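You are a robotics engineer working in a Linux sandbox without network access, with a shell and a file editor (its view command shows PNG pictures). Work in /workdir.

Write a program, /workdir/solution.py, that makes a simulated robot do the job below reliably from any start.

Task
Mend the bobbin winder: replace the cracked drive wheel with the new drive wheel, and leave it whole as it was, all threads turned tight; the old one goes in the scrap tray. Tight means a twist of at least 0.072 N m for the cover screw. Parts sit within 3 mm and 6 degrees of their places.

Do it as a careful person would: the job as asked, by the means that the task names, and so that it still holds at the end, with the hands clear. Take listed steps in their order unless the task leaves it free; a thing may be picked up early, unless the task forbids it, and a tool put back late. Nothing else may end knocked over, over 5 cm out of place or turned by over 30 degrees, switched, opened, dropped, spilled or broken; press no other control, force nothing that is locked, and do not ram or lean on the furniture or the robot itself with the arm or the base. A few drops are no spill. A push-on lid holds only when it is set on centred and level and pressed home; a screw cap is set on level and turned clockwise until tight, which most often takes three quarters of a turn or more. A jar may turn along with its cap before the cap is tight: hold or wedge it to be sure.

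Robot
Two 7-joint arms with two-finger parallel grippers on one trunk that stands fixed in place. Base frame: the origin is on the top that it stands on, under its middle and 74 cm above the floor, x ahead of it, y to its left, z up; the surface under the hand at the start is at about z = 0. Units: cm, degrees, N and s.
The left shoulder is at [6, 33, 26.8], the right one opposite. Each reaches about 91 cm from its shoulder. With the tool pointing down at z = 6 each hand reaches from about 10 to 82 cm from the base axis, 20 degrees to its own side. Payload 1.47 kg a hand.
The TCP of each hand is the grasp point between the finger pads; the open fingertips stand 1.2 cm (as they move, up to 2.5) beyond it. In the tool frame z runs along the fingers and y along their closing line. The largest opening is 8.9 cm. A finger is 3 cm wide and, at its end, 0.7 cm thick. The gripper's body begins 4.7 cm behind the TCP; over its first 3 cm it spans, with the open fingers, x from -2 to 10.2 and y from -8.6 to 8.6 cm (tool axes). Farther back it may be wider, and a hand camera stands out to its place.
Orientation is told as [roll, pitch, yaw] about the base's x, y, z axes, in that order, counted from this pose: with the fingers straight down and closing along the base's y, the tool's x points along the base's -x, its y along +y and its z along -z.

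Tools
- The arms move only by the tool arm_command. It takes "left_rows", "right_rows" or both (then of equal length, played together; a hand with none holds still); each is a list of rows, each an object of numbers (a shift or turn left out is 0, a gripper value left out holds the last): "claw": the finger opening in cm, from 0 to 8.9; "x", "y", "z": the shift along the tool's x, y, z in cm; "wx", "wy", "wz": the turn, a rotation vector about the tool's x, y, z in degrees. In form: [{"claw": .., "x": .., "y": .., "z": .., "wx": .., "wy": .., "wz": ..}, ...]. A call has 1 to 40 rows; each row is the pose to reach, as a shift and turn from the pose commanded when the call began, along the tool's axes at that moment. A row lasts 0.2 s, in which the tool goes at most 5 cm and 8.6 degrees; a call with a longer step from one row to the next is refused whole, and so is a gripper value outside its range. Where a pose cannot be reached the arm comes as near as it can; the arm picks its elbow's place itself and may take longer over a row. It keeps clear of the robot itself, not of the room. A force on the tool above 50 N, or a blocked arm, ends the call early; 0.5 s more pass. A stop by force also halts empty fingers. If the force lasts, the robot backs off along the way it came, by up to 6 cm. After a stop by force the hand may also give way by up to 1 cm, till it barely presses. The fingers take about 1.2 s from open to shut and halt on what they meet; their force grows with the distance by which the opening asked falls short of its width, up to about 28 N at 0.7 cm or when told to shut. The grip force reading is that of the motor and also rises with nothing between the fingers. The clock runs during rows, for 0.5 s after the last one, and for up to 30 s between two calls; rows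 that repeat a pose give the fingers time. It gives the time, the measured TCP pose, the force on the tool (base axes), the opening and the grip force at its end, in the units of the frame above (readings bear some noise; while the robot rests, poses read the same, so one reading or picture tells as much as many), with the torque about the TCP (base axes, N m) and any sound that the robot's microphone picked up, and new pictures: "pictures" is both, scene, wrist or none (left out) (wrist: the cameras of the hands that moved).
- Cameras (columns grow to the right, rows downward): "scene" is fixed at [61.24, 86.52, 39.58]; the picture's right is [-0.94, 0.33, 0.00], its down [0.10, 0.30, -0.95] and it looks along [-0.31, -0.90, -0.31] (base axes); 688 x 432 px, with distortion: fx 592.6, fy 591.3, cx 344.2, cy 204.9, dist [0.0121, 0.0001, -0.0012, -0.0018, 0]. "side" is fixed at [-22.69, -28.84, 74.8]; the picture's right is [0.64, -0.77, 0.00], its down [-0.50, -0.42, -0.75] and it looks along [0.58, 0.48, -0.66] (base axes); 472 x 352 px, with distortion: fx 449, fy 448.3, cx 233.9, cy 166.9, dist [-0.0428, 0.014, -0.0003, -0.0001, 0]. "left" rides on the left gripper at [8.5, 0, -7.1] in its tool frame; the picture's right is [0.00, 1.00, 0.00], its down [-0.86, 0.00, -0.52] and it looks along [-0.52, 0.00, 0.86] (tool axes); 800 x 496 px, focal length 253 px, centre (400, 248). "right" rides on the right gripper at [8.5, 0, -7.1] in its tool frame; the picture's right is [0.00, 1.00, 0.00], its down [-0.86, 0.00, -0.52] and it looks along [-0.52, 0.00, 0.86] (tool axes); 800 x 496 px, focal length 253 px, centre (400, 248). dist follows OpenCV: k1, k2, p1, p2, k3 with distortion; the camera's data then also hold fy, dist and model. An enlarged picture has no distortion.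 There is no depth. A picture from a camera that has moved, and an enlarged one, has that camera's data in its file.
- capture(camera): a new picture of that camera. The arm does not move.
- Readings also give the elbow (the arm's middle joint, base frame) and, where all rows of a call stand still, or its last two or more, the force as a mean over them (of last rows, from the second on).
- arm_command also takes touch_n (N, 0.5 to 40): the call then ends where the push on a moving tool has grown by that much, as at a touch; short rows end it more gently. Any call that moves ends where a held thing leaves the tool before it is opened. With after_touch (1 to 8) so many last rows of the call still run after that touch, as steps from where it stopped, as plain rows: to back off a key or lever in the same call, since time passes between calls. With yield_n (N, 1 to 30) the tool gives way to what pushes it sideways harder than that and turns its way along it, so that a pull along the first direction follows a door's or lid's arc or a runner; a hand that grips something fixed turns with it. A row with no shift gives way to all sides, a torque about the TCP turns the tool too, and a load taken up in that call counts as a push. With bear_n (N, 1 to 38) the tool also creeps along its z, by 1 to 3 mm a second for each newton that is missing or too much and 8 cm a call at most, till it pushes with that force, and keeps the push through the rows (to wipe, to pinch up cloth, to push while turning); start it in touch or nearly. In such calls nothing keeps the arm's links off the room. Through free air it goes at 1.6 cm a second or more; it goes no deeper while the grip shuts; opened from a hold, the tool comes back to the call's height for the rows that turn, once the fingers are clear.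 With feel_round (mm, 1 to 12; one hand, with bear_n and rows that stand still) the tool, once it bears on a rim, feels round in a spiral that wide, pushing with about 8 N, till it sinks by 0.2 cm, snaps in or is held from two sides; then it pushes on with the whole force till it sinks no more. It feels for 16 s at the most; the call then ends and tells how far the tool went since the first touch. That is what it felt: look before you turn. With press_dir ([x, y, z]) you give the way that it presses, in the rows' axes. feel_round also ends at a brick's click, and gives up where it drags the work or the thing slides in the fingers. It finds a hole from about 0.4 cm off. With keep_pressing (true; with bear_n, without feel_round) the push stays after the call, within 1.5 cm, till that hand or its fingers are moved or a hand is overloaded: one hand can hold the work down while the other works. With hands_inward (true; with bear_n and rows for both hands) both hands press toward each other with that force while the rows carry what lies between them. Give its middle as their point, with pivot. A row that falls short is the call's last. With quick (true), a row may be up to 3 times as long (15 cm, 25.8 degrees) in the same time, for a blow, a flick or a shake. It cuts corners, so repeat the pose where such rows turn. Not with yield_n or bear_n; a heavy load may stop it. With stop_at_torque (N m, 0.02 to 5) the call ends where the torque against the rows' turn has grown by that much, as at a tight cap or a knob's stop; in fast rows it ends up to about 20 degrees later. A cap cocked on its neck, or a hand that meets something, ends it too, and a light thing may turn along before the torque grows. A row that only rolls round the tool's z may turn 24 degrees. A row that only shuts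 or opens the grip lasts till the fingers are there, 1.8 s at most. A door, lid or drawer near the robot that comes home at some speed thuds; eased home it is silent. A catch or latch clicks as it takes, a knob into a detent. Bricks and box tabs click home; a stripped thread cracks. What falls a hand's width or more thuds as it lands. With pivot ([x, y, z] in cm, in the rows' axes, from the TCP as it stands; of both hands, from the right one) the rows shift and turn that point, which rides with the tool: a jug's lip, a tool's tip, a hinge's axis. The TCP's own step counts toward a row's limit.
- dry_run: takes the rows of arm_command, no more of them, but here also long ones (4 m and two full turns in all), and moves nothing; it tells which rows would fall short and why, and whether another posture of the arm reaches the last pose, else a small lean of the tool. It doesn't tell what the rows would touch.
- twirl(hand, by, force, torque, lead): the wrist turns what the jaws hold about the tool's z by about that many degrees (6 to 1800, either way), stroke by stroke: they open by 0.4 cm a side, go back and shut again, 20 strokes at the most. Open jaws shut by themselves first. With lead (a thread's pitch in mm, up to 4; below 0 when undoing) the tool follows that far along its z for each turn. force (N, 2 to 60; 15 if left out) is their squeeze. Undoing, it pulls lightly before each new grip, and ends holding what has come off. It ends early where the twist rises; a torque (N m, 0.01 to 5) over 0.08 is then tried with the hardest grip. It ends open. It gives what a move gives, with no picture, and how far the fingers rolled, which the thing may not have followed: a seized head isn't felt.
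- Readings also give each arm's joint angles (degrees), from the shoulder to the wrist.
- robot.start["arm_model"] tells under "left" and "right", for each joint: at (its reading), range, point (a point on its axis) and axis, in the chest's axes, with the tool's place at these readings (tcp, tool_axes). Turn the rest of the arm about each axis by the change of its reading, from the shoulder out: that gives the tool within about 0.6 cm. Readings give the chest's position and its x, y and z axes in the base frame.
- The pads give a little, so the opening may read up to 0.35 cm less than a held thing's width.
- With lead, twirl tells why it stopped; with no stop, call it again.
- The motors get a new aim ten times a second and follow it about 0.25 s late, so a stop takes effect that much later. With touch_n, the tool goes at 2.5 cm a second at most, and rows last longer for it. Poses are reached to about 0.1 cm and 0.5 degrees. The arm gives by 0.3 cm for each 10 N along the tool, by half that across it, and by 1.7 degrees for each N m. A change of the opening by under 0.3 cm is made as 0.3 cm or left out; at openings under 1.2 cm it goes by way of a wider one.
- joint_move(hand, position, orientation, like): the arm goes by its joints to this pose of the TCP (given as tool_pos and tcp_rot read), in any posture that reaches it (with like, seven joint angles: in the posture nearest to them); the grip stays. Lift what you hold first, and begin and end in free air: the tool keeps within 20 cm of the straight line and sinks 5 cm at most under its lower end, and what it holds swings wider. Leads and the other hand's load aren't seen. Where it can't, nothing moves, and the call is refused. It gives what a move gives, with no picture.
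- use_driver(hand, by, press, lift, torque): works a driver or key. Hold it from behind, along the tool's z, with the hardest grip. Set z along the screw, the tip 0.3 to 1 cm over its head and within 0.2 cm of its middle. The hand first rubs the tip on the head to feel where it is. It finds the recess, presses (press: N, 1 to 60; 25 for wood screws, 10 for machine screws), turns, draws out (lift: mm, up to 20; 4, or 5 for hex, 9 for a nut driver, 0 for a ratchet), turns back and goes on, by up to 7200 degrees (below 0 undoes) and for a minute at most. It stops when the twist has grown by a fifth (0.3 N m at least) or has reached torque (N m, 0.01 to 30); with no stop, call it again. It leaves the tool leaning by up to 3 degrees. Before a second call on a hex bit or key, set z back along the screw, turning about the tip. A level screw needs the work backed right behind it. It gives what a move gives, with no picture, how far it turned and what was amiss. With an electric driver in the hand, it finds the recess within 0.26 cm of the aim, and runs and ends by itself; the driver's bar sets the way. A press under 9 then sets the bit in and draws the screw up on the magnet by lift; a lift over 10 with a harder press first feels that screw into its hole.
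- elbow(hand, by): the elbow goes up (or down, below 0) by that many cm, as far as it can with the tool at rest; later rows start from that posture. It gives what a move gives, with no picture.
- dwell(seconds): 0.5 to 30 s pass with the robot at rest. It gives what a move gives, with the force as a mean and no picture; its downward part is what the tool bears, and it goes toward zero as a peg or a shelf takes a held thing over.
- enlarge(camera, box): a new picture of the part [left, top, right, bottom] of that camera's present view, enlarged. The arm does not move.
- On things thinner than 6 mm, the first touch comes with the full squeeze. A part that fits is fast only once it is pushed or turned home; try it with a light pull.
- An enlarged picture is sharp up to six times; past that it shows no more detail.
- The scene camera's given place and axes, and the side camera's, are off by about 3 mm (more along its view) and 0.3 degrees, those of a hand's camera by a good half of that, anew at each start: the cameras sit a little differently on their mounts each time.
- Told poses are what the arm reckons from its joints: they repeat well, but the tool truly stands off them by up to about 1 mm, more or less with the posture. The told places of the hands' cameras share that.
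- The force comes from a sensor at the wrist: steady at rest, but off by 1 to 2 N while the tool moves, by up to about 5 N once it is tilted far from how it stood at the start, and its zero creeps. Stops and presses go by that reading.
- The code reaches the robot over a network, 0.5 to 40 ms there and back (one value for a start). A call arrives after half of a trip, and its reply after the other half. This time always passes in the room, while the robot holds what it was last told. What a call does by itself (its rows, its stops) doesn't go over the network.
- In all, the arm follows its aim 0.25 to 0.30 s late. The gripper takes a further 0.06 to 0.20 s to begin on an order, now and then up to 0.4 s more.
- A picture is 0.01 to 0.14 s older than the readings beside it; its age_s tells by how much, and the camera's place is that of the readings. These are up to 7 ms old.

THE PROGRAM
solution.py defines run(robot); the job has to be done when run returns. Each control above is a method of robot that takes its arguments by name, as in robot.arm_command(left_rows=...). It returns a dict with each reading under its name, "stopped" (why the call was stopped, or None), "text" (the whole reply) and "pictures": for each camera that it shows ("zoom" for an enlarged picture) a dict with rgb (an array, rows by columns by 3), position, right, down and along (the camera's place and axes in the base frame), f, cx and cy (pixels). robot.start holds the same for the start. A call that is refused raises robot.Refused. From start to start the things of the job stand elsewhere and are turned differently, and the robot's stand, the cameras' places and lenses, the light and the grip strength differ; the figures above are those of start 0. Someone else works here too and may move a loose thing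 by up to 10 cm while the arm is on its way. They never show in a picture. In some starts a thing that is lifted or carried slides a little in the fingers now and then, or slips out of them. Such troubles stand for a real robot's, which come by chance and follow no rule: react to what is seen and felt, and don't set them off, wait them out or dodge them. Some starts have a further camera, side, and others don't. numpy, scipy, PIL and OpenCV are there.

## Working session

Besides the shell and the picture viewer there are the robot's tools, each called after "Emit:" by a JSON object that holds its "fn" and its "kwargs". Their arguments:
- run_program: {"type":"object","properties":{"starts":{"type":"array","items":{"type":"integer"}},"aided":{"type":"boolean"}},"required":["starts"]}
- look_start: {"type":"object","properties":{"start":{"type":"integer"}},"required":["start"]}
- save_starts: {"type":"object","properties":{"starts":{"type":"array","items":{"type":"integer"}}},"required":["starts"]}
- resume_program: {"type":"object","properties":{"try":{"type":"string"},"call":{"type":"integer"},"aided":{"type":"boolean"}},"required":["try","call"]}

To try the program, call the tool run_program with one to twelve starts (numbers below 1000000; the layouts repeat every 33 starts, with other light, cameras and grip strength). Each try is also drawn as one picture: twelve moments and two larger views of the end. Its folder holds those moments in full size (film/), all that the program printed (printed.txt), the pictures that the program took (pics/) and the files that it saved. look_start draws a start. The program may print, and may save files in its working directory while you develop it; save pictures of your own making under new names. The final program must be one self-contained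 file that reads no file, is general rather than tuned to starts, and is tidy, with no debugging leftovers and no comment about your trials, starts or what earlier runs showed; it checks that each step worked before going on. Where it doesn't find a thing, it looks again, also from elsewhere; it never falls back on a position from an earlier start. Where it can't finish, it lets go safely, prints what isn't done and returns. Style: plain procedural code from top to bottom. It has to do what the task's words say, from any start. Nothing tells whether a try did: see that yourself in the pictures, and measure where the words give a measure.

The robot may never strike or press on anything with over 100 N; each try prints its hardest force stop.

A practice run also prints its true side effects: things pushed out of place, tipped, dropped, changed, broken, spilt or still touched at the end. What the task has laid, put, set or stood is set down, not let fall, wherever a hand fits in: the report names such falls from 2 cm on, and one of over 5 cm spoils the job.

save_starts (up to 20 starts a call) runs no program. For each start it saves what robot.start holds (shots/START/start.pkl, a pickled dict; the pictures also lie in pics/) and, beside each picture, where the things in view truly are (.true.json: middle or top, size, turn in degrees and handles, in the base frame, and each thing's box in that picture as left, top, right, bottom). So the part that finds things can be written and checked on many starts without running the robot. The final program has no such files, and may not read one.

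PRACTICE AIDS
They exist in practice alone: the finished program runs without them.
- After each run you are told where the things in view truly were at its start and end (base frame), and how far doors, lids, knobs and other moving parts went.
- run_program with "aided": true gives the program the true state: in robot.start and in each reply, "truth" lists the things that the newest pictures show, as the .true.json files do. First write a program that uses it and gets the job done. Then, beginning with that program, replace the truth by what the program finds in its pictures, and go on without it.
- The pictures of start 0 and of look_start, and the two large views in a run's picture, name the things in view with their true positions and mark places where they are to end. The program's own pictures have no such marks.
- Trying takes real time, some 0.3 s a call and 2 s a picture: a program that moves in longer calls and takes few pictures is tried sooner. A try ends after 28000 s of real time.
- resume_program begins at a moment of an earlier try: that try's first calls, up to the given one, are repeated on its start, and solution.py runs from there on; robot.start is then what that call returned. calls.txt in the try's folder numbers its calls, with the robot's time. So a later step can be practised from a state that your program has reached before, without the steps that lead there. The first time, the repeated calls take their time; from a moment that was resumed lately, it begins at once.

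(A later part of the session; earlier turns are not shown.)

Emit:
{"fn": "run_program", "kwargs": {"starts": [176,179,251,160,183,186,177,211,163,164,165,166]}}

```text
start 176: the program ran to its end; ended at 187 s after 146 calls; force stops 0; side effects: bw screw1 is still touched; picture: runs/091_start176/film.png
truly, at the start (base frame, cm): bobbin winder middle [37.0, -19.7, 5.5], turned -36.0 degrees; new drive wheel middle [47.0, -39.3, 1.1], turned 64.0 degrees; wheel cover middle [34.6, -18.0, 6.9], turned -36.0 degrees; bobbin middle [34.6, -18.0, 10.0], turned -36.0 degrees; cover screw middle [31.0, -15.4, 8.0], turned -36.0 degrees; cover screw middle [38.2, -20.6, 8.0], turned -36.0 degrees; bobbin collar middle [34.6, -18.0, 9.0], turned -36.0 degrees; scrap top [19.2, -4.5, 0.4], turned -66.0 degrees; leaflet middle [48.9, -2.3, 13.3], turned -34.0 degrees; cross screwdriver middle [53.9, -29.1, 7.8], turned -40.0 degrees; scrap tray middle [19.2, -4.5, 1.1], turned -66.0 degrees
truly, at the end (base frame, cm): bobbin winder middle [37.0, -19.8, 5.5], turned -36.0 degrees; new drive wheel middle [47.0, -39.3, 1.1], turned 64.0 degrees; wheel cover middle [34.6, -18.0, 7.0], turned -36.0 degrees; bobbin middle [33.6, -35.9, 0.6], turned -56.0 degrees; cover screw middle [31.0, -15.4, 8.0], turned -36.0 degrees; cover screw middle [49.1, -24.8, 7.3], turned 156.0 degrees; bobbin collar middle [36.5, -46.1, 0.5], turned -48.0 degrees; scrap top [19.2, -4.5, 0.4], turned -66.0 degrees; cross screwdriver middle [53.9, -29.1, 7.8], turned -40.0 degrees; leaflet middle [48.9, -2.3, 13.3], turned -34.0 degrees; scrap tray middle [19.2, -4.5, 1.1], turned -66.0 degrees
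) for p in pictures]
           ~~~~~~^^^^^^^^^^^^^^^^^^^^
  File "solution.py", line 1996, in _store
    if 'id' not in p:
       ^^^^^^^^^^^^^
TypeError: argument of type 'NoneType' is not iterable

t 186.9 cpu 12

start 179: the program ran to its end; ended at 195 s after 146 calls; force stops 0; side effects: bw screw1 is still touched; picture: runs/091_start179/film.png
truly, at the start (base frame, cm): bobbin winder middle [23.5, -8.6, 5.5], turned -2.0 degrees; new drive wheel middle [26.7, -28.1, 1.1], turned -121.0 degrees; wheel cover middle [20.5, -8.5, 6.9], turned -2.0 degrees; bobbin middle [20.5, -8.5, 10.0], turned -2.0 degrees; cover screw middle [16.1, -8.3, 8.0], turned -2.0 degrees; cover screw middle [24.9, -8.7, 8.0], turned -2.0 degrees; bobbin collar middle [20.5, -8.5, 9.0], turned -2.0 degrees; scrap top [11.4, 14.0, 0.4], turned -82.0 degrees; leaflet middle [44.6, 3.1, 13.3], turned -47.0 degrees; cross screwdriver middle [42.5, -24.9, 7.8], turned -46.0 degrees; scrap tray middle [11.4, 14.0, 1.1], turned -82.0 degrees
truly, at the end (base frame, cm): bobbin winder middle [23.5, -8.6, 5.5], turned -2.0 degrees; new drive wheel middle [26.7, -28.1, 1.1], turned -121.0 degrees; wheel cover middle [20.5, -8.5, 7.0], turned -2.0 degrees; bobbin middle [29.6, -20.5, 0.6], turned -123.0 degrees; cover screw middle [16.1, -8.3, 8.0], turned -2.0 degrees; cover screw middle [38.2, -20.3, 7.3], turned -151.0 degrees; bobbin collar middle [23.5, 3.6, 0.5], turned 52.0 degrees; scrap top [11.4, 14.0, 0.4], turned -82.0 degrees; cross screwdriver middle [42.5, -24.9, 7.8], turned -46.0 degrees; leaflet middle [44.6, 3.1, 13.3], turned -47.0 degrees; scrap tray middle [11.4, 14.0, 1.1], turned -82.0 degrees
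) for p in pictures]
           ~~~~~~^^^^^^^^^^^^^^^^^^^^
  File "solution.py", line 1996, in _store
    if 'id' not in p:
       ^^^^^^^^^^^^^
TypeError: argument of type 'NoneType' is not iterable

t 195.5 cpu 19

start 251: the program ran to its end; ended at 199 s after 148 calls; force stops 0; side effects: bw screw1 is still touched; picture: runs/091_start251/film.png
truly, at the start (base frame, cm): bobbin winder middle [14.0, 6.9, 5.5], turned -82.0 degrees; new drive wheel middle [18.9, -16.9, 1.1], turned 166.0 degrees; wheel cover middle [13.6, 9.9, 6.9], turned -82.0 degrees; bobbin middle [13.6, 9.9, 10.0], turned -82.0 degrees; cover screw middle [13.0, 14.2, 8.0], turned -82.0 degrees; cover screw middle [14.1, 5.5, 8.0], turned -82.0 degrees; bobbin collar middle [13.6, 9.9, 9.0], turned -82.0 degrees; scrap top [29.3, 24.6, 0.4], turned -82.0 degrees; leaflet middle [55.3, -1.8, 13.3], turned -74.0 degrees; cross screwdriver middle [38.2, -24.0, 7.8], turned -85.0 degrees; scrap tray middle [29.3, 24.6, 1.1], turned -82.0 degrees
truly, at the end (base frame, cm): bobbin winder middle [14.0, 6.9, 5.5], turned -82.0 degrees; new drive wheel middle [18.9, -16.9, 1.1], turned 166.0 degrees; wheel cover middle [13.6, 9.9, 7.0], turned -83.0 degrees; bobbin middle [28.5, 10.0, 0.6], turned -103.0 degrees; cover screw middle [13.0, 14.2, 8.0], turned -82.0 degrees; cover screw middle [37.8, -17.7, 7.2], turned -4.0 degrees; bobbin collar middle [30.7, -1.1, 0.5], turned 96.0 degrees; scrap top [29.3, 24.6, 0.4], turned -82.0 degrees; cross screwdriver middle [38.2, -24.0, 7.8], turned -85.0 degrees; leaflet middle [55.3, -1.8, 13.3], turned -74.0 degrees; scrap tray middle [29.3, 24.6, 1.1], turned -82.0 degrees
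) for p in pictures]
           ~~~~~~^^^^^^^^^^^^^^^^^^^^
  File "solution.py", line 1996, in _store
    if 'id' not in p:
       ^^^^^^^^^^^^^
TypeError: argument of type 'NoneType' is not iterable

t 198.9 cpu 14

start 160: the program ran to its end; ended at 227 s after 172 calls; force stops 0; side effects: bw screw1 is still touched; picture: runs/091_start160/film.png
truly, at the start (base frame, cm): bobbin winder middle [23.9, -16.6, 5.5], turned -64.0 degrees; new drive wheel middle [32.0, -34.6, 1.1], turned -85.0 degrees; wheel cover middle [22.6, -13.9, 6.9], turned -64.0 degrees; bobbin middle [22.6, -13.9, 10.0], turned -64.0 degrees; cover screw middle [20.6, -10.0, 8.0], turned -64.0 degrees; cover screw middle [24.5, -17.9, 8.0], turned -64.0 degrees; bobbin collar middle [22.6, -13.9, 9.0], turned -64.0 degrees; scrap top [18.5, 6.8, 0.4], turned -56.0 degrees; leaflet middle [50.7, -8.9, 13.3], turned -95.0 degrees; cross screwdriver middle [26.0, -45.1, 7.8], turned -88.0 degrees; scrap tray middle [18.5, 6.8, 1.1], turned -56.0 degrees
truly, at the end (base frame, cm): bobbin winder middle [23.9, -16.6, 5.5], turned -64.0 degrees; new drive wheel middle [32.0, -34.6, 1.1], turned -85.0 degrees; wheel cover middle [22.6, -13.9, 7.0], turned -64.0 degrees; bobbin middle [32.5, -0.9, 0.6], turned -65.0 degrees; cover screw middle [20.6, -10.0, 8.0], turned -64.0 degrees; cover screw middle [26.0, -38.8, 7.4], turned 47.0 degrees; bobbin collar middle [33.6, -8.9, 0.5], turned 31.0 degrees; scrap top [18.5, 6.8, 0.4], turned -56.0 degrees; cross screwdriver middle [26.0, -45.1, 7.8], turned -88.0 degrees; leaflet middle [50.7, -8.9, 13.3], turned -95.0 degrees
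Trying again: the left hand was stopped on its way: the arm fell short.
  t 66.0 step 3
) for p in pictures]
           ~~~~~~^^^^^^^^^^^^^^^^^^^^
  File "solution.py", line 1996, in _store
    if 'id' not in p:
       ^^^^^^^^^^^^^
TypeError: argument of type 'NoneType' is not iterable

t 226.8 cpu 31

start 183: the program ran to its end; ended at 202 s after 148 calls; force stops 0; side effects: bw screw1 is still touched; picture: runs/091_start183/film.png
truly, at the start (base frame, cm): bobbin winder middle [27.3, -23.9, 5.5], turned -105.0 degrees; new drive wheel middle [9.7, -16.5, 1.1], turned -28.0 degrees; wheel cover middle [28.1, -21.0, 6.9], turned -105.0 degrees; bobbin middle [28.1, -21.0, 10.0], turned -105.0 degrees; cover screw middle [29.2, -16.8, 8.0], turned -105.0 degrees; cover screw middle [26.9, -25.3, 8.0], turned -105.0 degrees; bobbin collar middle [28.1, -21.0, 9.0], turned -105.0 degrees; scrap top [20.9, -2.7, 0.4], turned 34.0 degrees; cross screwdriver middle [24.0, -46.9, 7.8], turned -89.0 degrees; leaflet middle [49.9, -18.0, 13.3], turned -90.0 degrees; scrap tray middle [20.9, -2.7, 1.1], turned 34.0 degrees
truly, at the end (base frame, cm): bobbin winder middle [27.3, -24.0, 5.5], turned -105.0 degrees; new drive wheel middle [9.7, -16.5, 1.1], turned -28.0 degrees; wheel cover middle [28.1, -21.1, 7.0], turned -105.0 degrees; bobbin middle [33.0, -8.0, 0.6], turned -85.0 degrees; cover screw middle [29.3, -16.8, 8.0], turned -105.0 degrees; cover screw middle [24.1, -40.6, 7.2], turned 29.0 degrees; bobbin collar middle [33.3, -41.1, 0.5], turned -2.0 degrees; scrap top [20.9, -2.7, 0.4], turned 34.0 degrees; cross screwdriver middle [24.0, -46.9, 7.8], turned -89.0 degrees; leaflet middle [49.9, -18.0, 13.3], turned -90.0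 degrees; scrap tray middle [20.9, -2.7, 1.1], turned 34.0 degrees
) for p in pictures]
           ~~~~~~^^^^^^^^^^^^^^^^^^^^
  File "solution.py", line 1996, in _store
    if 'id' not in p:
       ^^^^^^^^^^^^^
TypeError: argument of type 'NoneType' is not iterable

t 202.3 cpu 16

start 186: the program ran to its end; ended at 195 s after 145 calls; force stops 0; side effects: bw screw1 is still touched; picture: runs/091_start186/film.png
truly, at the start (base frame, cm): bobbin winder middle [25.3, -22.8, 5.5], turned -128.0 degrees; new drive wheel middle [13.9, -39.6, 1.1], turned 129.0 degrees; wheel cover middle [27.1, -20.4, 6.9], turned -128.0 degrees; bobbin middle [27.1, -20.4, 10.0], turned -128.0 degrees; cover screw middle [29.8, -16.9, 8.0], turned -128.0 degrees; cover screw middle [24.4, -23.9, 8.0], turned -128.0 degrees; bobbin collar middle [27.1, -20.4, 9.0], turned -128.0 degrees; scrap top [20.7, 0.0, 0.4], turned -59.0 degrees; cross screwdriver middle [24.1, -46.7, 7.8], turned -91.0 degrees; leaflet middle [50.2, -20.4, 13.3], turned -99.0 degrees; scrap tray middle [20.7, 0.0, 1.1], turned -59.0 degrees
truly, at the end (base frame, cm): bobbin winder middle [25.3, -22.8, 5.5], turned -128.0 degrees; new drive wheel middle [13.9, -39.6, 1.1], turned 129.0 degrees; wheel cover middle [27.1, -20.4, 7.0], turned -128.0 degrees; bobbin middle [34.1, -6.4, 0.6], turned -107.0 degrees; cover screw middle [29.8, -16.9, 8.0], turned -128.0 degrees; cover screw middle [24.3, -40.4, 7.2], turned -38.0 degrees; bobbin collar middle [33.1, -31.3, 0.5], turned -96.0 degrees; scrap top [20.7, 0.0, 0.4], turned -59.0 degrees; cross screwdriver middle [24.1, -46.7, 7.8], turned -91.0 degrees; leaflet middle [50.2, -20.4, 13.3], turned -99.0 degrees; scrap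 tray middle [20.7, 0.0, 1.1], turned -59.0 degrees
) for p in pictures]
           ~~~~~~^^^^^^^^^^^^^^^^^^^^
  File "solution.py", line 1996, in _store
    if 'id' not in p:
       ^^^^^^^^^^^^^
TypeError: argument of type 'NoneType' is not iterable

t 195.5 cpu 19

start 177: the program ran to its end; ended at 188 s after 143 calls; force stops 0; side effects: bw screw1 is still touched; picture: runs/091_start177/film.png
truly, at the start (base frame, cm): bobbin winder middle [32.9, -13.7, 5.5], turned -4.0 degrees; new drive wheel middle [40.5, -38.9, 1.1], turned -108.0 degrees; wheel cover middle [29.9, -13.4, 6.9], turned -4.0 degrees; bobbin middle [29.9, -13.4, 10.0], turned -4.0 degrees; cover screw middle [25.5, -13.1, 8.0], turned -4.0 degrees; cover screw middle [34.3, -13.8, 8.0], turned -4.0 degrees; bobbin collar middle [29.9, -13.4, 9.0], turned -4.0 degrees; scrap top [16.5, -2.0, 0.4], turned -27.0 degrees; cross screwdriver middle [52.3, -24.5, 7.8], turned -38.0 degrees; leaflet middle [52.5, 9.0, 13.3], turned -30.0 degrees; scrap tray middle [16.5, -2.0, 1.1], turned -27.0 degrees
truly, at the end (base frame, cm): bobbin winder middle [32.9, -13.7, 5.5], turned -4.0 degrees; new drive wheel middle [40.5, -38.9, 1.1], turned -108.0 degrees; wheel cover middle [29.9, -13.4, 7.0], turned -4.0 degrees; bobbin middle [33.0, -29.5, 0.6], turned -43.0 degrees; cover screw middle [25.5, -13.1, 8.0], turned -4.0 degrees; cover screw middle [47.4, -20.4, 7.3], turned 108.0 degrees; bobbin collar middle [32.0, 0.5, 0.5], turned 60.0 degrees; scrap top [16.5, -2.0, 0.4], turned -27.0 degrees; cross screwdriver middle [52.3, -24.5, 7.8], turned -38.0 degrees; leaflet middle [52.5, 9.0, 13.3], turned -30.0 degrees; scrap tray middle [16.5, -2.0, 1.1],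 turned -27.0 degrees
) for p in pictures]
           ~~~~~~^^^^^^^^^^^^^^^^^^^^
  File "solution.py", line 1996, in _store
    if 'id' not in p:
       ^^^^^^^^^^^^^
TypeError: argument of type 'NoneType' is not iterable

t 187.6 cpu 13

start 211: the program ran to its end; ended at 211 s after 143 calls; force stops 0; side effects: bw screw1 is still touched; picture: runs/091_start211/film.png
truly, at the start (base frame, cm): bobbin winder middle [22.1, -15.9, 5.5], turned -83.0 degrees; new drive wheel middle [-0.2, -18.2, 1.1], turned -47.0 degrees; wheel cover middle [21.7, -12.9, 6.9], turned -83.0 degrees; bobbin middle [21.7, -12.9, 10.0], turned -83.0 degrees; cover screw middle [21.2, -8.5, 8.0], turned -83.0 degrees; bobbin collar middle [21.8, -12.9, 9.0], turned -83.0 degrees; scrap top [13.0, 2.7, 0.4], turned -66.0 degrees; cross screwdriver middle [25.2, -40.6, 7.8], turned -85.0 degrees; leaflet middle [45.0, -25.6, 13.3], turned -96.0 degrees; scrap tray middle [13.0, 2.7, 1.1], turned -66.0 degrees
truly, at the end (base frame, cm): bobbin winder middle [22.1, -16.0, 5.5], turned -83.0 degrees; new drive wheel middle [-0.2, -18.2, 1.1], turned -47.0 degrees; wheel cover middle [21.8, -13.0, 7.0], turned -83.0 degrees; bobbin middle [27.8, 4.0, 0.6], turned -63.0 degrees; cover screw middle [21.2, -8.6, 8.0], turned -83.0 degrees; cover screw middle [24.9, -34.3, 7.3], turned 31.0 degrees; bobbin collar middle [32.7, -8.0, 0.5], turned 4.0 degrees; scrap top [13.0, 2.7, 0.4], turned -66.0 degrees; cross screwdriver middle [25.2, -40.6, 7.8], turned -85.0 degrees; leaflet middle [45.0, -25.6, 13.3], turned -96.0 degrees; scrap tray middle [13.0, 2.7, 1.1], turned -66.0 degrees
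) for p in pictures]
           ~~~~~~^^^^^^^^^^^^^^^^^^^^
  File "solution.py", line 1996, in _store
    if 'id' not in p:
       ^^^^^^^^^^^^^
TypeError: argument of type 'NoneType' is not iterable

t 211.2 cpu 29

start 163: the program ran to its end; ended at 188 s after 144 calls; force stops 0; side effects: bw screw1 is still touched; picture: runs/091_start163/film.png
truly, at the start (base frame, cm): bobbin winder middle [23.6, -19.5, 5.5], turned -99.0 degrees; new drive wheel middle [28.4, -38.7, 1.1], turned 54.0 degrees; wheel cover middle [24.1, -16.5, 6.9], turned -99.0 degrees; bobbin middle [24.1, -16.5, 10.0], turned -99.0 degrees; cover screw middle [24.7, -12.2, 8.0], turned -99.0 degrees; cover screw middle [23.4, -20.9, 8.0], turned -99.0 degrees; bobbin collar middle [24.1, -16.5, 9.0], turned -99.0 degrees; scrap top [14.7, 6.2, 0.4], turned -65.0 degrees; leaflet middle [49.4, -5.0, 13.3], turned -60.0 degrees; cross screwdriver middle [48.3, -32.7, 7.8], turned -51.0 degrees; scrap tray middle [14.7, 6.2, 1.1], turned -65.0 degrees
truly, at the end (base frame, cm): bobbin winder middle [23.6, -19.5, 5.5], turned -99.0 degrees; new drive wheel middle [28.4, -38.7, 1.1], turned 54.0 degrees; wheel cover middle [24.1, -16.5, 7.0], turned -99.0 degrees; bobbin middle [37.0, -19.5, 0.6], turned -121.0 degrees; cover screw middle [24.8, -12.2, 8.0], turned -99.0 degrees; cover screw middle [44.4, -27.7, 7.3], turned 38.0 degrees; bobbin collar middle [27.1, -1.5, 0.5], turned 32.0 degrees; scrap top [14.7, 6.2, 0.4], turned -65.0 degrees; cross screwdriver middle [48.3, -32.7, 7.8], turned -51.0 degrees; leaflet middle [49.4, -5.0, 13.3], turned -60.0 degrees
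) for p in pictures]
           ~~~~~~^^^^^^^^^^^^^^^^^^^^
  File "solution.py", line 1996, in _store
    if 'id' not in p:
       ^^^^^^^^^^^^^
TypeError: argument of type 'NoneType' is not iterable

t 187.6 cpu 13

start 164: the program ran to its end; ended at 192 s after 145 calls; force stops 0; side effects: bw screw1 is still touched; picture: runs/091_start164/film.png
truly, at the start (base frame, cm): bobbin winder middle [23.7, -20.1, 5.5], turned -96.0 degrees; new drive wheel middle [44.8, -17.6, 1.1], turned -48.0 degrees; wheel cover middle [24.0, -17.1, 6.9], turned -96.0 degrees; bobbin middle [24.0, -17.1, 10.0], turned -96.0 degrees; cover screw middle [24.4, -12.8, 8.0], turned -96.0 degrees; cover screw middle [23.5, -21.5, 8.0], turned -96.0 degrees; bobbin collar middle [24.0, -17.1, 9.0], turned -96.0 degrees; scrap top [23.4, 9.6, 0.4], turned -59.0 degrees; leaflet middle [59.4, -7.5, 13.3], turned -55.0 degrees; cross screwdriver middle [52.3, -31.7, 7.8], turned -48.0 degrees; scrap tray middle [23.4, 9.6, 1.1], turned -59.0 degrees
truly, at the end (base frame, cm): bobbin winder middle [23.7, -20.1, 5.5], turned -96.0 degrees; new drive wheel middle [44.8, -17.6, 1.1], turned -48.0 degrees; wheel cover middle [24.0, -17.2, 7.0], turned -96.0 degrees; bobbin middle [32.9, -2.2, 0.6], turned -96.0 degrees; cover screw middle [24.4, -12.8, 8.0], turned -96.0 degrees; cover screw middle [48.2, -26.9, 7.3], turned 18.0 degrees; bobbin collar middle [36.8, -24.1, 0.5], turned -17.0 degrees; scrap top [23.4, 9.6, 0.4], turned -59.0 degrees; cross screwdriver middle [52.3, -31.7, 7.8], turned -48.0 degrees; leaflet middle [59.4, -7.5, 13.3], turned -55.0 degrees; scrap tray middle [23.4, 9.6, 1.1], turned -59.0 degrees
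) for p in pictures]
           ~~~~~~^^^^^^^^^^^^^^^^^^^^
  File "solution.py", line 1996, in _store
    if 'id' not in p:
       ^^^^^^^^^^^^^
TypeError: argument of type 'NoneType' is not iterable

t 192.1 cpu 16

start 165: the program ran to its end; ended at 192 s after 142 calls; force stops 0; side effects: bw screw1 is still touched; picture: runs/091_start165/film.png
truly, at the start (base frame, cm): bobbin winder middle [18.6, 1.2, 5.5], turned -88.0 degrees; new drive wheel middle [41.3, 9.1, 1.1], turned -4.0 degrees; wheel cover middle [18.5, 4.2, 6.9], turned -88.0 degrees; bobbin middle [18.5, 4.2, 10.0], turned -88.0 degrees; cover screw middle [18.4, 8.6, 8.0], turned -88.0 degrees; cover screw middle [18.6, -0.2, 8.0], turned -88.0 degrees; bobbin collar middle [18.5, 4.2, 9.0], turned -88.0 degrees; scrap top [35.8, 27.7, 0.4], turned -109.0 degrees; leaflet middle [56.7, 11.9, 13.3], turned -93.0 degrees; cross screwdriver middle [34.1, -24.1, 7.8], turned -90.0 degrees; scrap tray middle [35.8, 27.7, 1.1], turned -109.0 degrees
truly, at the end (base frame, cm): bobbin winder middle [18.6, 1.2, 5.5], turned -88.0 degrees; new drive wheel middle [41.3, 9.1, 1.1], turned -4.0 degrees; wheel cover middle [18.5, 4.2, 7.0], turned -89.0 degrees; bobbin middle [33.5, 0.1, 0.6], turned -107.0 degrees; cover screw middle [18.4, 8.6, 8.0], turned -88.0 degrees; cover screw middle [34.3, -17.9, 7.3], turned -12.0 degrees; bobbin collar middle [31.5, 9.2, 0.5], turned 97.0 degrees; scrap top [35.8, 27.7, 0.4], turned -109.0 degrees; cross screwdriver middle [34.1, -24.1, 7.8], turned -90.0 degrees; leaflet middle [56.7, 11.9, 13.3], turned -93.0 degrees
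) for p in pictures]
           ~~~~~~^^^^^^^^^^^^^^^^^^^^
  File "solution.py", line 1996, in _store
    if 'id' not in p:
       ^^^^^^^^^^^^^
TypeError: argument of type 'NoneType' is not iterable

t 191.7 cpu 18

start 166: the program ran to its end; ended at 190 s after 144 calls; force stops 0; side effects: bw screw1 is still touched; picture: runs/091_start166/film.png
truly, at the start (base frame, cm): bobbin winder middle [31.4, -21.0, 5.5], turned -55.0 degrees; new drive wheel middle [36.6, -41.3, 1.1], turned -155.0 degrees; wheel cover middle [29.7, -18.5, 6.9], turned -55.0 degrees; bobbin middle [29.7, -18.5, 10.0], turned -55.0 degrees; cover screw middle [27.2, -14.9, 8.0], turned -55.0 degrees; cover screw middle [32.2, -22.1, 8.0], turned -55.0 degrees; bobbin collar middle [29.7, -18.5, 9.0], turned -55.0 degrees; scrap top [11.2, -7.8, 0.4], turned -83.0 degrees; leaflet middle [57.1, -1.5, 13.3], turned -51.0 degrees; cross screwdriver middle [53.9, -33.4, 7.8], turned -47.0 degrees
truly, at the end (base frame, cm): bobbin winder middle [31.4, -21.0, 5.5], turned -55.0 degrees; new drive wheel middle [36.6, -41.3, 1.1], turned -155.0 degrees; wheel cover middle [29.7, -18.5, 7.0], turned -55.0 degrees; bobbin middle [41.7, -10.5, 0.6], turned -55.0 degrees; cover screw middle [27.2, -14.9, 8.0], turned -55.0 degrees; cover screw middle [49.8, -28.6, 7.2], turned 122.0 degrees; bobbin collar middle [24.9, -2.3, 0.5], turned 23.0 degrees; scrap top [11.2, -7.8, 0.4], turned -83.0 degrees; cross screwdriver middle [53.9, -33.4, 7.8], turned -47.0 degrees; leaflet middle [57.1, -1.5, 13.3], turned -51.0 degrees; scrap tray middle [11.2, -7.8, 1.1], turned -83.0 degrees
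) for p in pictures]
           ~~~~~~^^^^^^^^^^^^^^^^^^^^
  File "solution.py", line 1996, in _store
    if 'id' not in p:
       ^^^^^^^^^^^^^
TypeError: argument of type 'NoneType' is not iterable

t 189.6 cpu 13
```

```bash
cd /workdir && cat dev.py && cat build.sh && wc -l src/*.py
```

```text
# ================================================================ development layer
import pickle as _pk, time as _time, traceback as _tb
np.set_printoptions(precision=2, suppress=True, linewidth=220)
_log = open('log.txt', 'w'); _n = [0]; _calls = [0]
def L(*a):
    print('%6.1f #%d' % (now.get('time_s', 0), _calls[0]), *a, file=_log); _log.flush()
def _truth(names=None):
    return [(t['name'][-9:], t.get('centre'), t['yaw'], t.get('tilt')) for t in now.get('truth') or [] if 'centre' in t and (not names or any(n in t['name'] for n in names))]
_call = call
def call(control, **a):
    _call(control, **a); _calls[0] += 1
    if control == 'arm_command':
        h = 'left' if 'left_rows' in a else 'right'
        extra = [l for l in now['text'].split('\n') if not l.startswith(('left', 'right', 'chest', 'time', 'stopped', 'taken'))]
        L('   ', h[0], len(a[h + '_rows']), {k: v for k, v in a.items() if 'rows' not in k and k != 'press_dir'} or '', now[h + '_tool_pos'], now[h + '_tcp_rot'], 'F', now[h + '_ft_force'], 'T', now[h + '_wrist_torque'][2], 'w', now[h + '_width'], 'el', round(now[h + '_elbow'][2]), 'J7', round(now[h + '_joint angles'][6]),
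          ('held', pose_of(in_hand())[0]) if in_hand() else '', (now['stopped'] or '').replace('the force on the tool changed by as much as was asked; the commanded', 'TOUCH#').split('#')[0][:150], extra or '')
    elif control == 'elbow': L('    elbow', now[a['hand'] + '_elbow'])
_follow = follow_aim
def follow_aim(hand, poses, stopped, pressed):
    at, axes = tool_pose(hand); _follow(hand, poses, stopped, pressed)
    if not stopped and (np.linalg.norm(at - poses[-1][0]) > .15 and np.linalg.norm(force(hand)) < 2.5): L('        OFF', at - poses[-1][0], rotvec(poses[-1][1].T @ axes))
_reach = reachable
class _Robot:
    def __init__(s, r): s.r = r; s.last = ''
    def __getattr__(s, k): return getattr(s.r, k)
    def dry_run(s, **a):
        try: out = s.r.dry_run(**a); s.last = out['text']; return out
        except s.r.Refused as e: s.last = 'REFUSED ' + str(e); raise
def reachable(*legs):
    ok = _reach(*legs); _calls[0] += 1
    if not ok:
        t = ' '.join(now['robot'].last.split()); t = t[t.find('('):][:90] if '(' in t else t[:150]
        L('      unreachable', [(h[0], len(p)) for h, p in legs], legs[0][1][-1][0], round(yaw_of(legs[0][1][-1][1])), t)
    return ok
def _store(p, tag):
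    if 'id' not in p:
        _n[0] += 1; p['id'] = '%03d_%s' % (_n[0], tag.replace(' ', '_'))
        q = {k: v for k, v in p.items() if k not in ('tone', 'colours', 'rgb', 'detail')}
        q.update(png=cv2.imencode('.png', p['rgb'])[1], where=dict(where), mount=mount.copy(), state={k: v for k, v in now.items() if k.startswith(('right', 'left'))}, truth=now.get('truth'))
        _pk.dump(q, open(p['id'] + '.pkl', 'wb'))
    return p['id']
_fit = fit
def fit(pictures, slacks, *a, **k):
    ids = [_store(p, list(slacks)[0]) for p in pictures]
    c, s = _fit(pictures, slacks, *a, **k)
    L('  fit', ids[-1], *(a or ''), {n: round(float(v), 2) for n, v in s.items()}, *[(n, v[:6 if np.abs(v[3:]).max() > .01 else 3]) for n, v in c.items() if np.abs(v).max() > .02])
    _pk.dump((slacks, c), open(ids[-1] + '.fit%d' % (slacks[list(slacks)[0]][2] > .5), 'wb'))
    return c, s
_search = search
def search(pictures, name, *a, **k):
    ids = [_store(p, 'wide') for p in pictures]; s, pose = _search(pictures, name, *a, **k)
    L('  search', name, ids[-1], round(s, 2), pose[0], round(heading(pose[1][:, 0]))); return s, pose
_measure = measure
def measure(name, **k):
    ok = _measure(name, **k)
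    L('  measured', name, ok, pose_of(name)[0], round(heading(pose_of(name)[1][:, 0]), 1), [round(float(where[s][1][2]), 2) for s in SCREWS], _truth(['cover', 'collar', 'bobbin', 'wheel'] if name == 'winder' else [name.split()[-1]])); return ok
_bs = best_shift
def best_shift(picture, name, *a, **k):
    _store(picture, name); return _bs(picture, name, *a, **k)
_fh = feel_head
def feel_head():
    h = _fh(); L('  HEAD', round(h, 2)); return h
_attempt = attempt
_marks = []
def attempt(*step):
    L('STEP', step[0], step[1].__name__, step[2:]); _marks.append(round(now['time_s']))
    if STOP_AT and len(_marks) > STOP_AT: raise Mishap('(dev stop)')
    _pk.dump(dict(where=dict(where), mount=mount.copy(), aim=dict(aim), step=len(_marks) - 1, twisted=dict(twisted), unwound=dict(unwound)), open('step%02d.state' % (len(_marks) - 1), 'wb'))
    return _attempt(*step)
_recover = recover
def recover():
    L('MISHAP', _tb.format_exc().splitlines()[-1])
    now['robot'].capture(camera='scene'); _calls[0] += 1
    now['truth'] = now['robot'].capture(camera='right').get('truth'); _calls[0] += 1
    L('   truth', _truth()); print('  t', now['time_s'], 'step', len(_marks) - 1); _recover()
_run = run
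def run(robot):
    t0 = _time.process_time()
    try: _run(_Robot(robot))
    except Exception: L(_tb.format_exc()); print(_tb.format_exc()[-200:])
    L('END', _marks); print('t', now['time_s'], 'cpu', round(_time.process_time() - t0))
STOP_AT = 0
def resume(folder, step):
    global STEPS
    import glob
    st = _pk.load(open('/workdir/runs/%s/step%02d.state' % (folder, step), 'rb'))
    where.update({k.replace('pins', 'body'): v for k, v in st['where'].items()}); mount[:] = st['mount']; aim.update(st['aim']); twisted.update(st.get('twisted', {})); unwound.update(st.get('unwound', {}))
    for f in sorted(glob.glob('/workdir/runs/%s/00[1-5]_wide.pkl' % folder)):
        p = _pk.load(open(f, 'rb')); p['rgb'] = cv2.imdecode(p['png'], 1); views.append(p)
    _marks.extend([0] * step); STEPS = STEPS[step:]
# ---- injected drops
DROPS = {}      # thing -> list of lift numbers at which the fingers are opened on the way
SEED = 0
_lifts = {}; _armed = []
_grip = grip
def grip(name, pose):
    _grip(name, pose); _armed.clear()
    if abs(slant()) < 28 and now['mishaps'] == 0:
        _lifts[name] = _lifts.get(name, 0) + 1
        if _lifts[name] in DROPS.get(name, ()): _armed.append(name)
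_play = play
def play(hand, poses, claw=None, **o):
    if _armed and hand == 'right' and o.get('quick') and len(poses) > 3 and in_hand() == _armed[0]:
        name = _armed.pop(); rng = np.random.default_rng(int(abs(now['robot'].start['right_tool_pos'][0]) * 100) + len(name) + SEED + _lifts[name])
        k = min(len(poses), int(rng.integers(2, 8))); part = poses[:k + 2]
        rows = as_rows(hand, part)
        for r in rows[k - 1:]: r['claw'] = min(8.8, now['right_width'] + 1.5)
        call('arm_command', right_rows=rows, quick=True); aim[hand] = tool_pose()
        L('DROP', name, k); _play(hand, [aim[hand]], 0)
    return _play(hand, poses, claw, **o)
_rec = recognise
def recognise(name, at):
    global L
    keep = L; L = lambda *a: None; t0 = _time.process_time()
    try: ok = _rec(name, at)
    finally: L = keep
    p, ax = pose_of(name); lo, hi = bounds(name, LEVEL)
    _pk.dump((name, at), open('%03d.rec' % _n[0], 'wb'))
    L('  RECOG', _n[0], name, at, ok, *((p + ax @ (lo + hi) / 2, round(tilt_of(ax))) if ok else ''), [t[1::2] for t in _truth([name.split()[-1] if name in SCREWS else name.replace('new ', 'new drive ').replace('old ', 'cracked drive ')]) if t[0][-4:] == name[-4:]], 'cpu %.1f' % (_time.process_time() - t0)); return ok
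_strays = strays
def strays(picture, name):
    t0 = _time.process_time(); r = _strays(picture, name); L('  STRAYS', _store(picture, 'wide'), name, len(r), *r[:4], 'cpu %.1f' % (_time.process_time() - t0)); return r
for _f in ('take', 'park', 'drag', 'insert', 'seat', 'hunt'):
    def _w(*a, _g=globals()[_f], _f=_f):
        L(' >', _f, *a, round(slant()) if in_hand() else ''); return _g(*a)
    globals()[_f] = _w
_cs = check_screw
def check_screw(name):
    global L, fit
    keep = L; L = lambda *a: None; f0 = fit; sh = []; b = where[name][1]
    def spy(*a, **k):
        r = f0(*a, **k); sh.append(round(float(r[1]['all']), 2)); return r
    fit = spy
    try: _cs(name)
    finally:
        L = keep; fit = f0; at, ax = pose_of(name); t = _truth(['cover screw'])
        L('  SCREW', _n[0], sh[0], max(sh), round(slant()), where[name][1] - b, at - .8 * ax[:, 2], min(t, key=lambda x: span(x[1], at))[1::2] if t else '')
#!/bin/bash
# ./build.sh [dev [extra python]]
cd /workdir; cat src/p1.py src/p2.py src/p3.py src/p4.py > solution.py
if [ -n "$1" ]; then cat dev.py >> solution.py; echo "$2" >> solution.py; fi
python3 -m py_compile solution.py && wc -l solution.py
  341 src/p1.py
  295 src/p2.py
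  316 src/p3.py
 1006 src/p4.py
 1958 total
```

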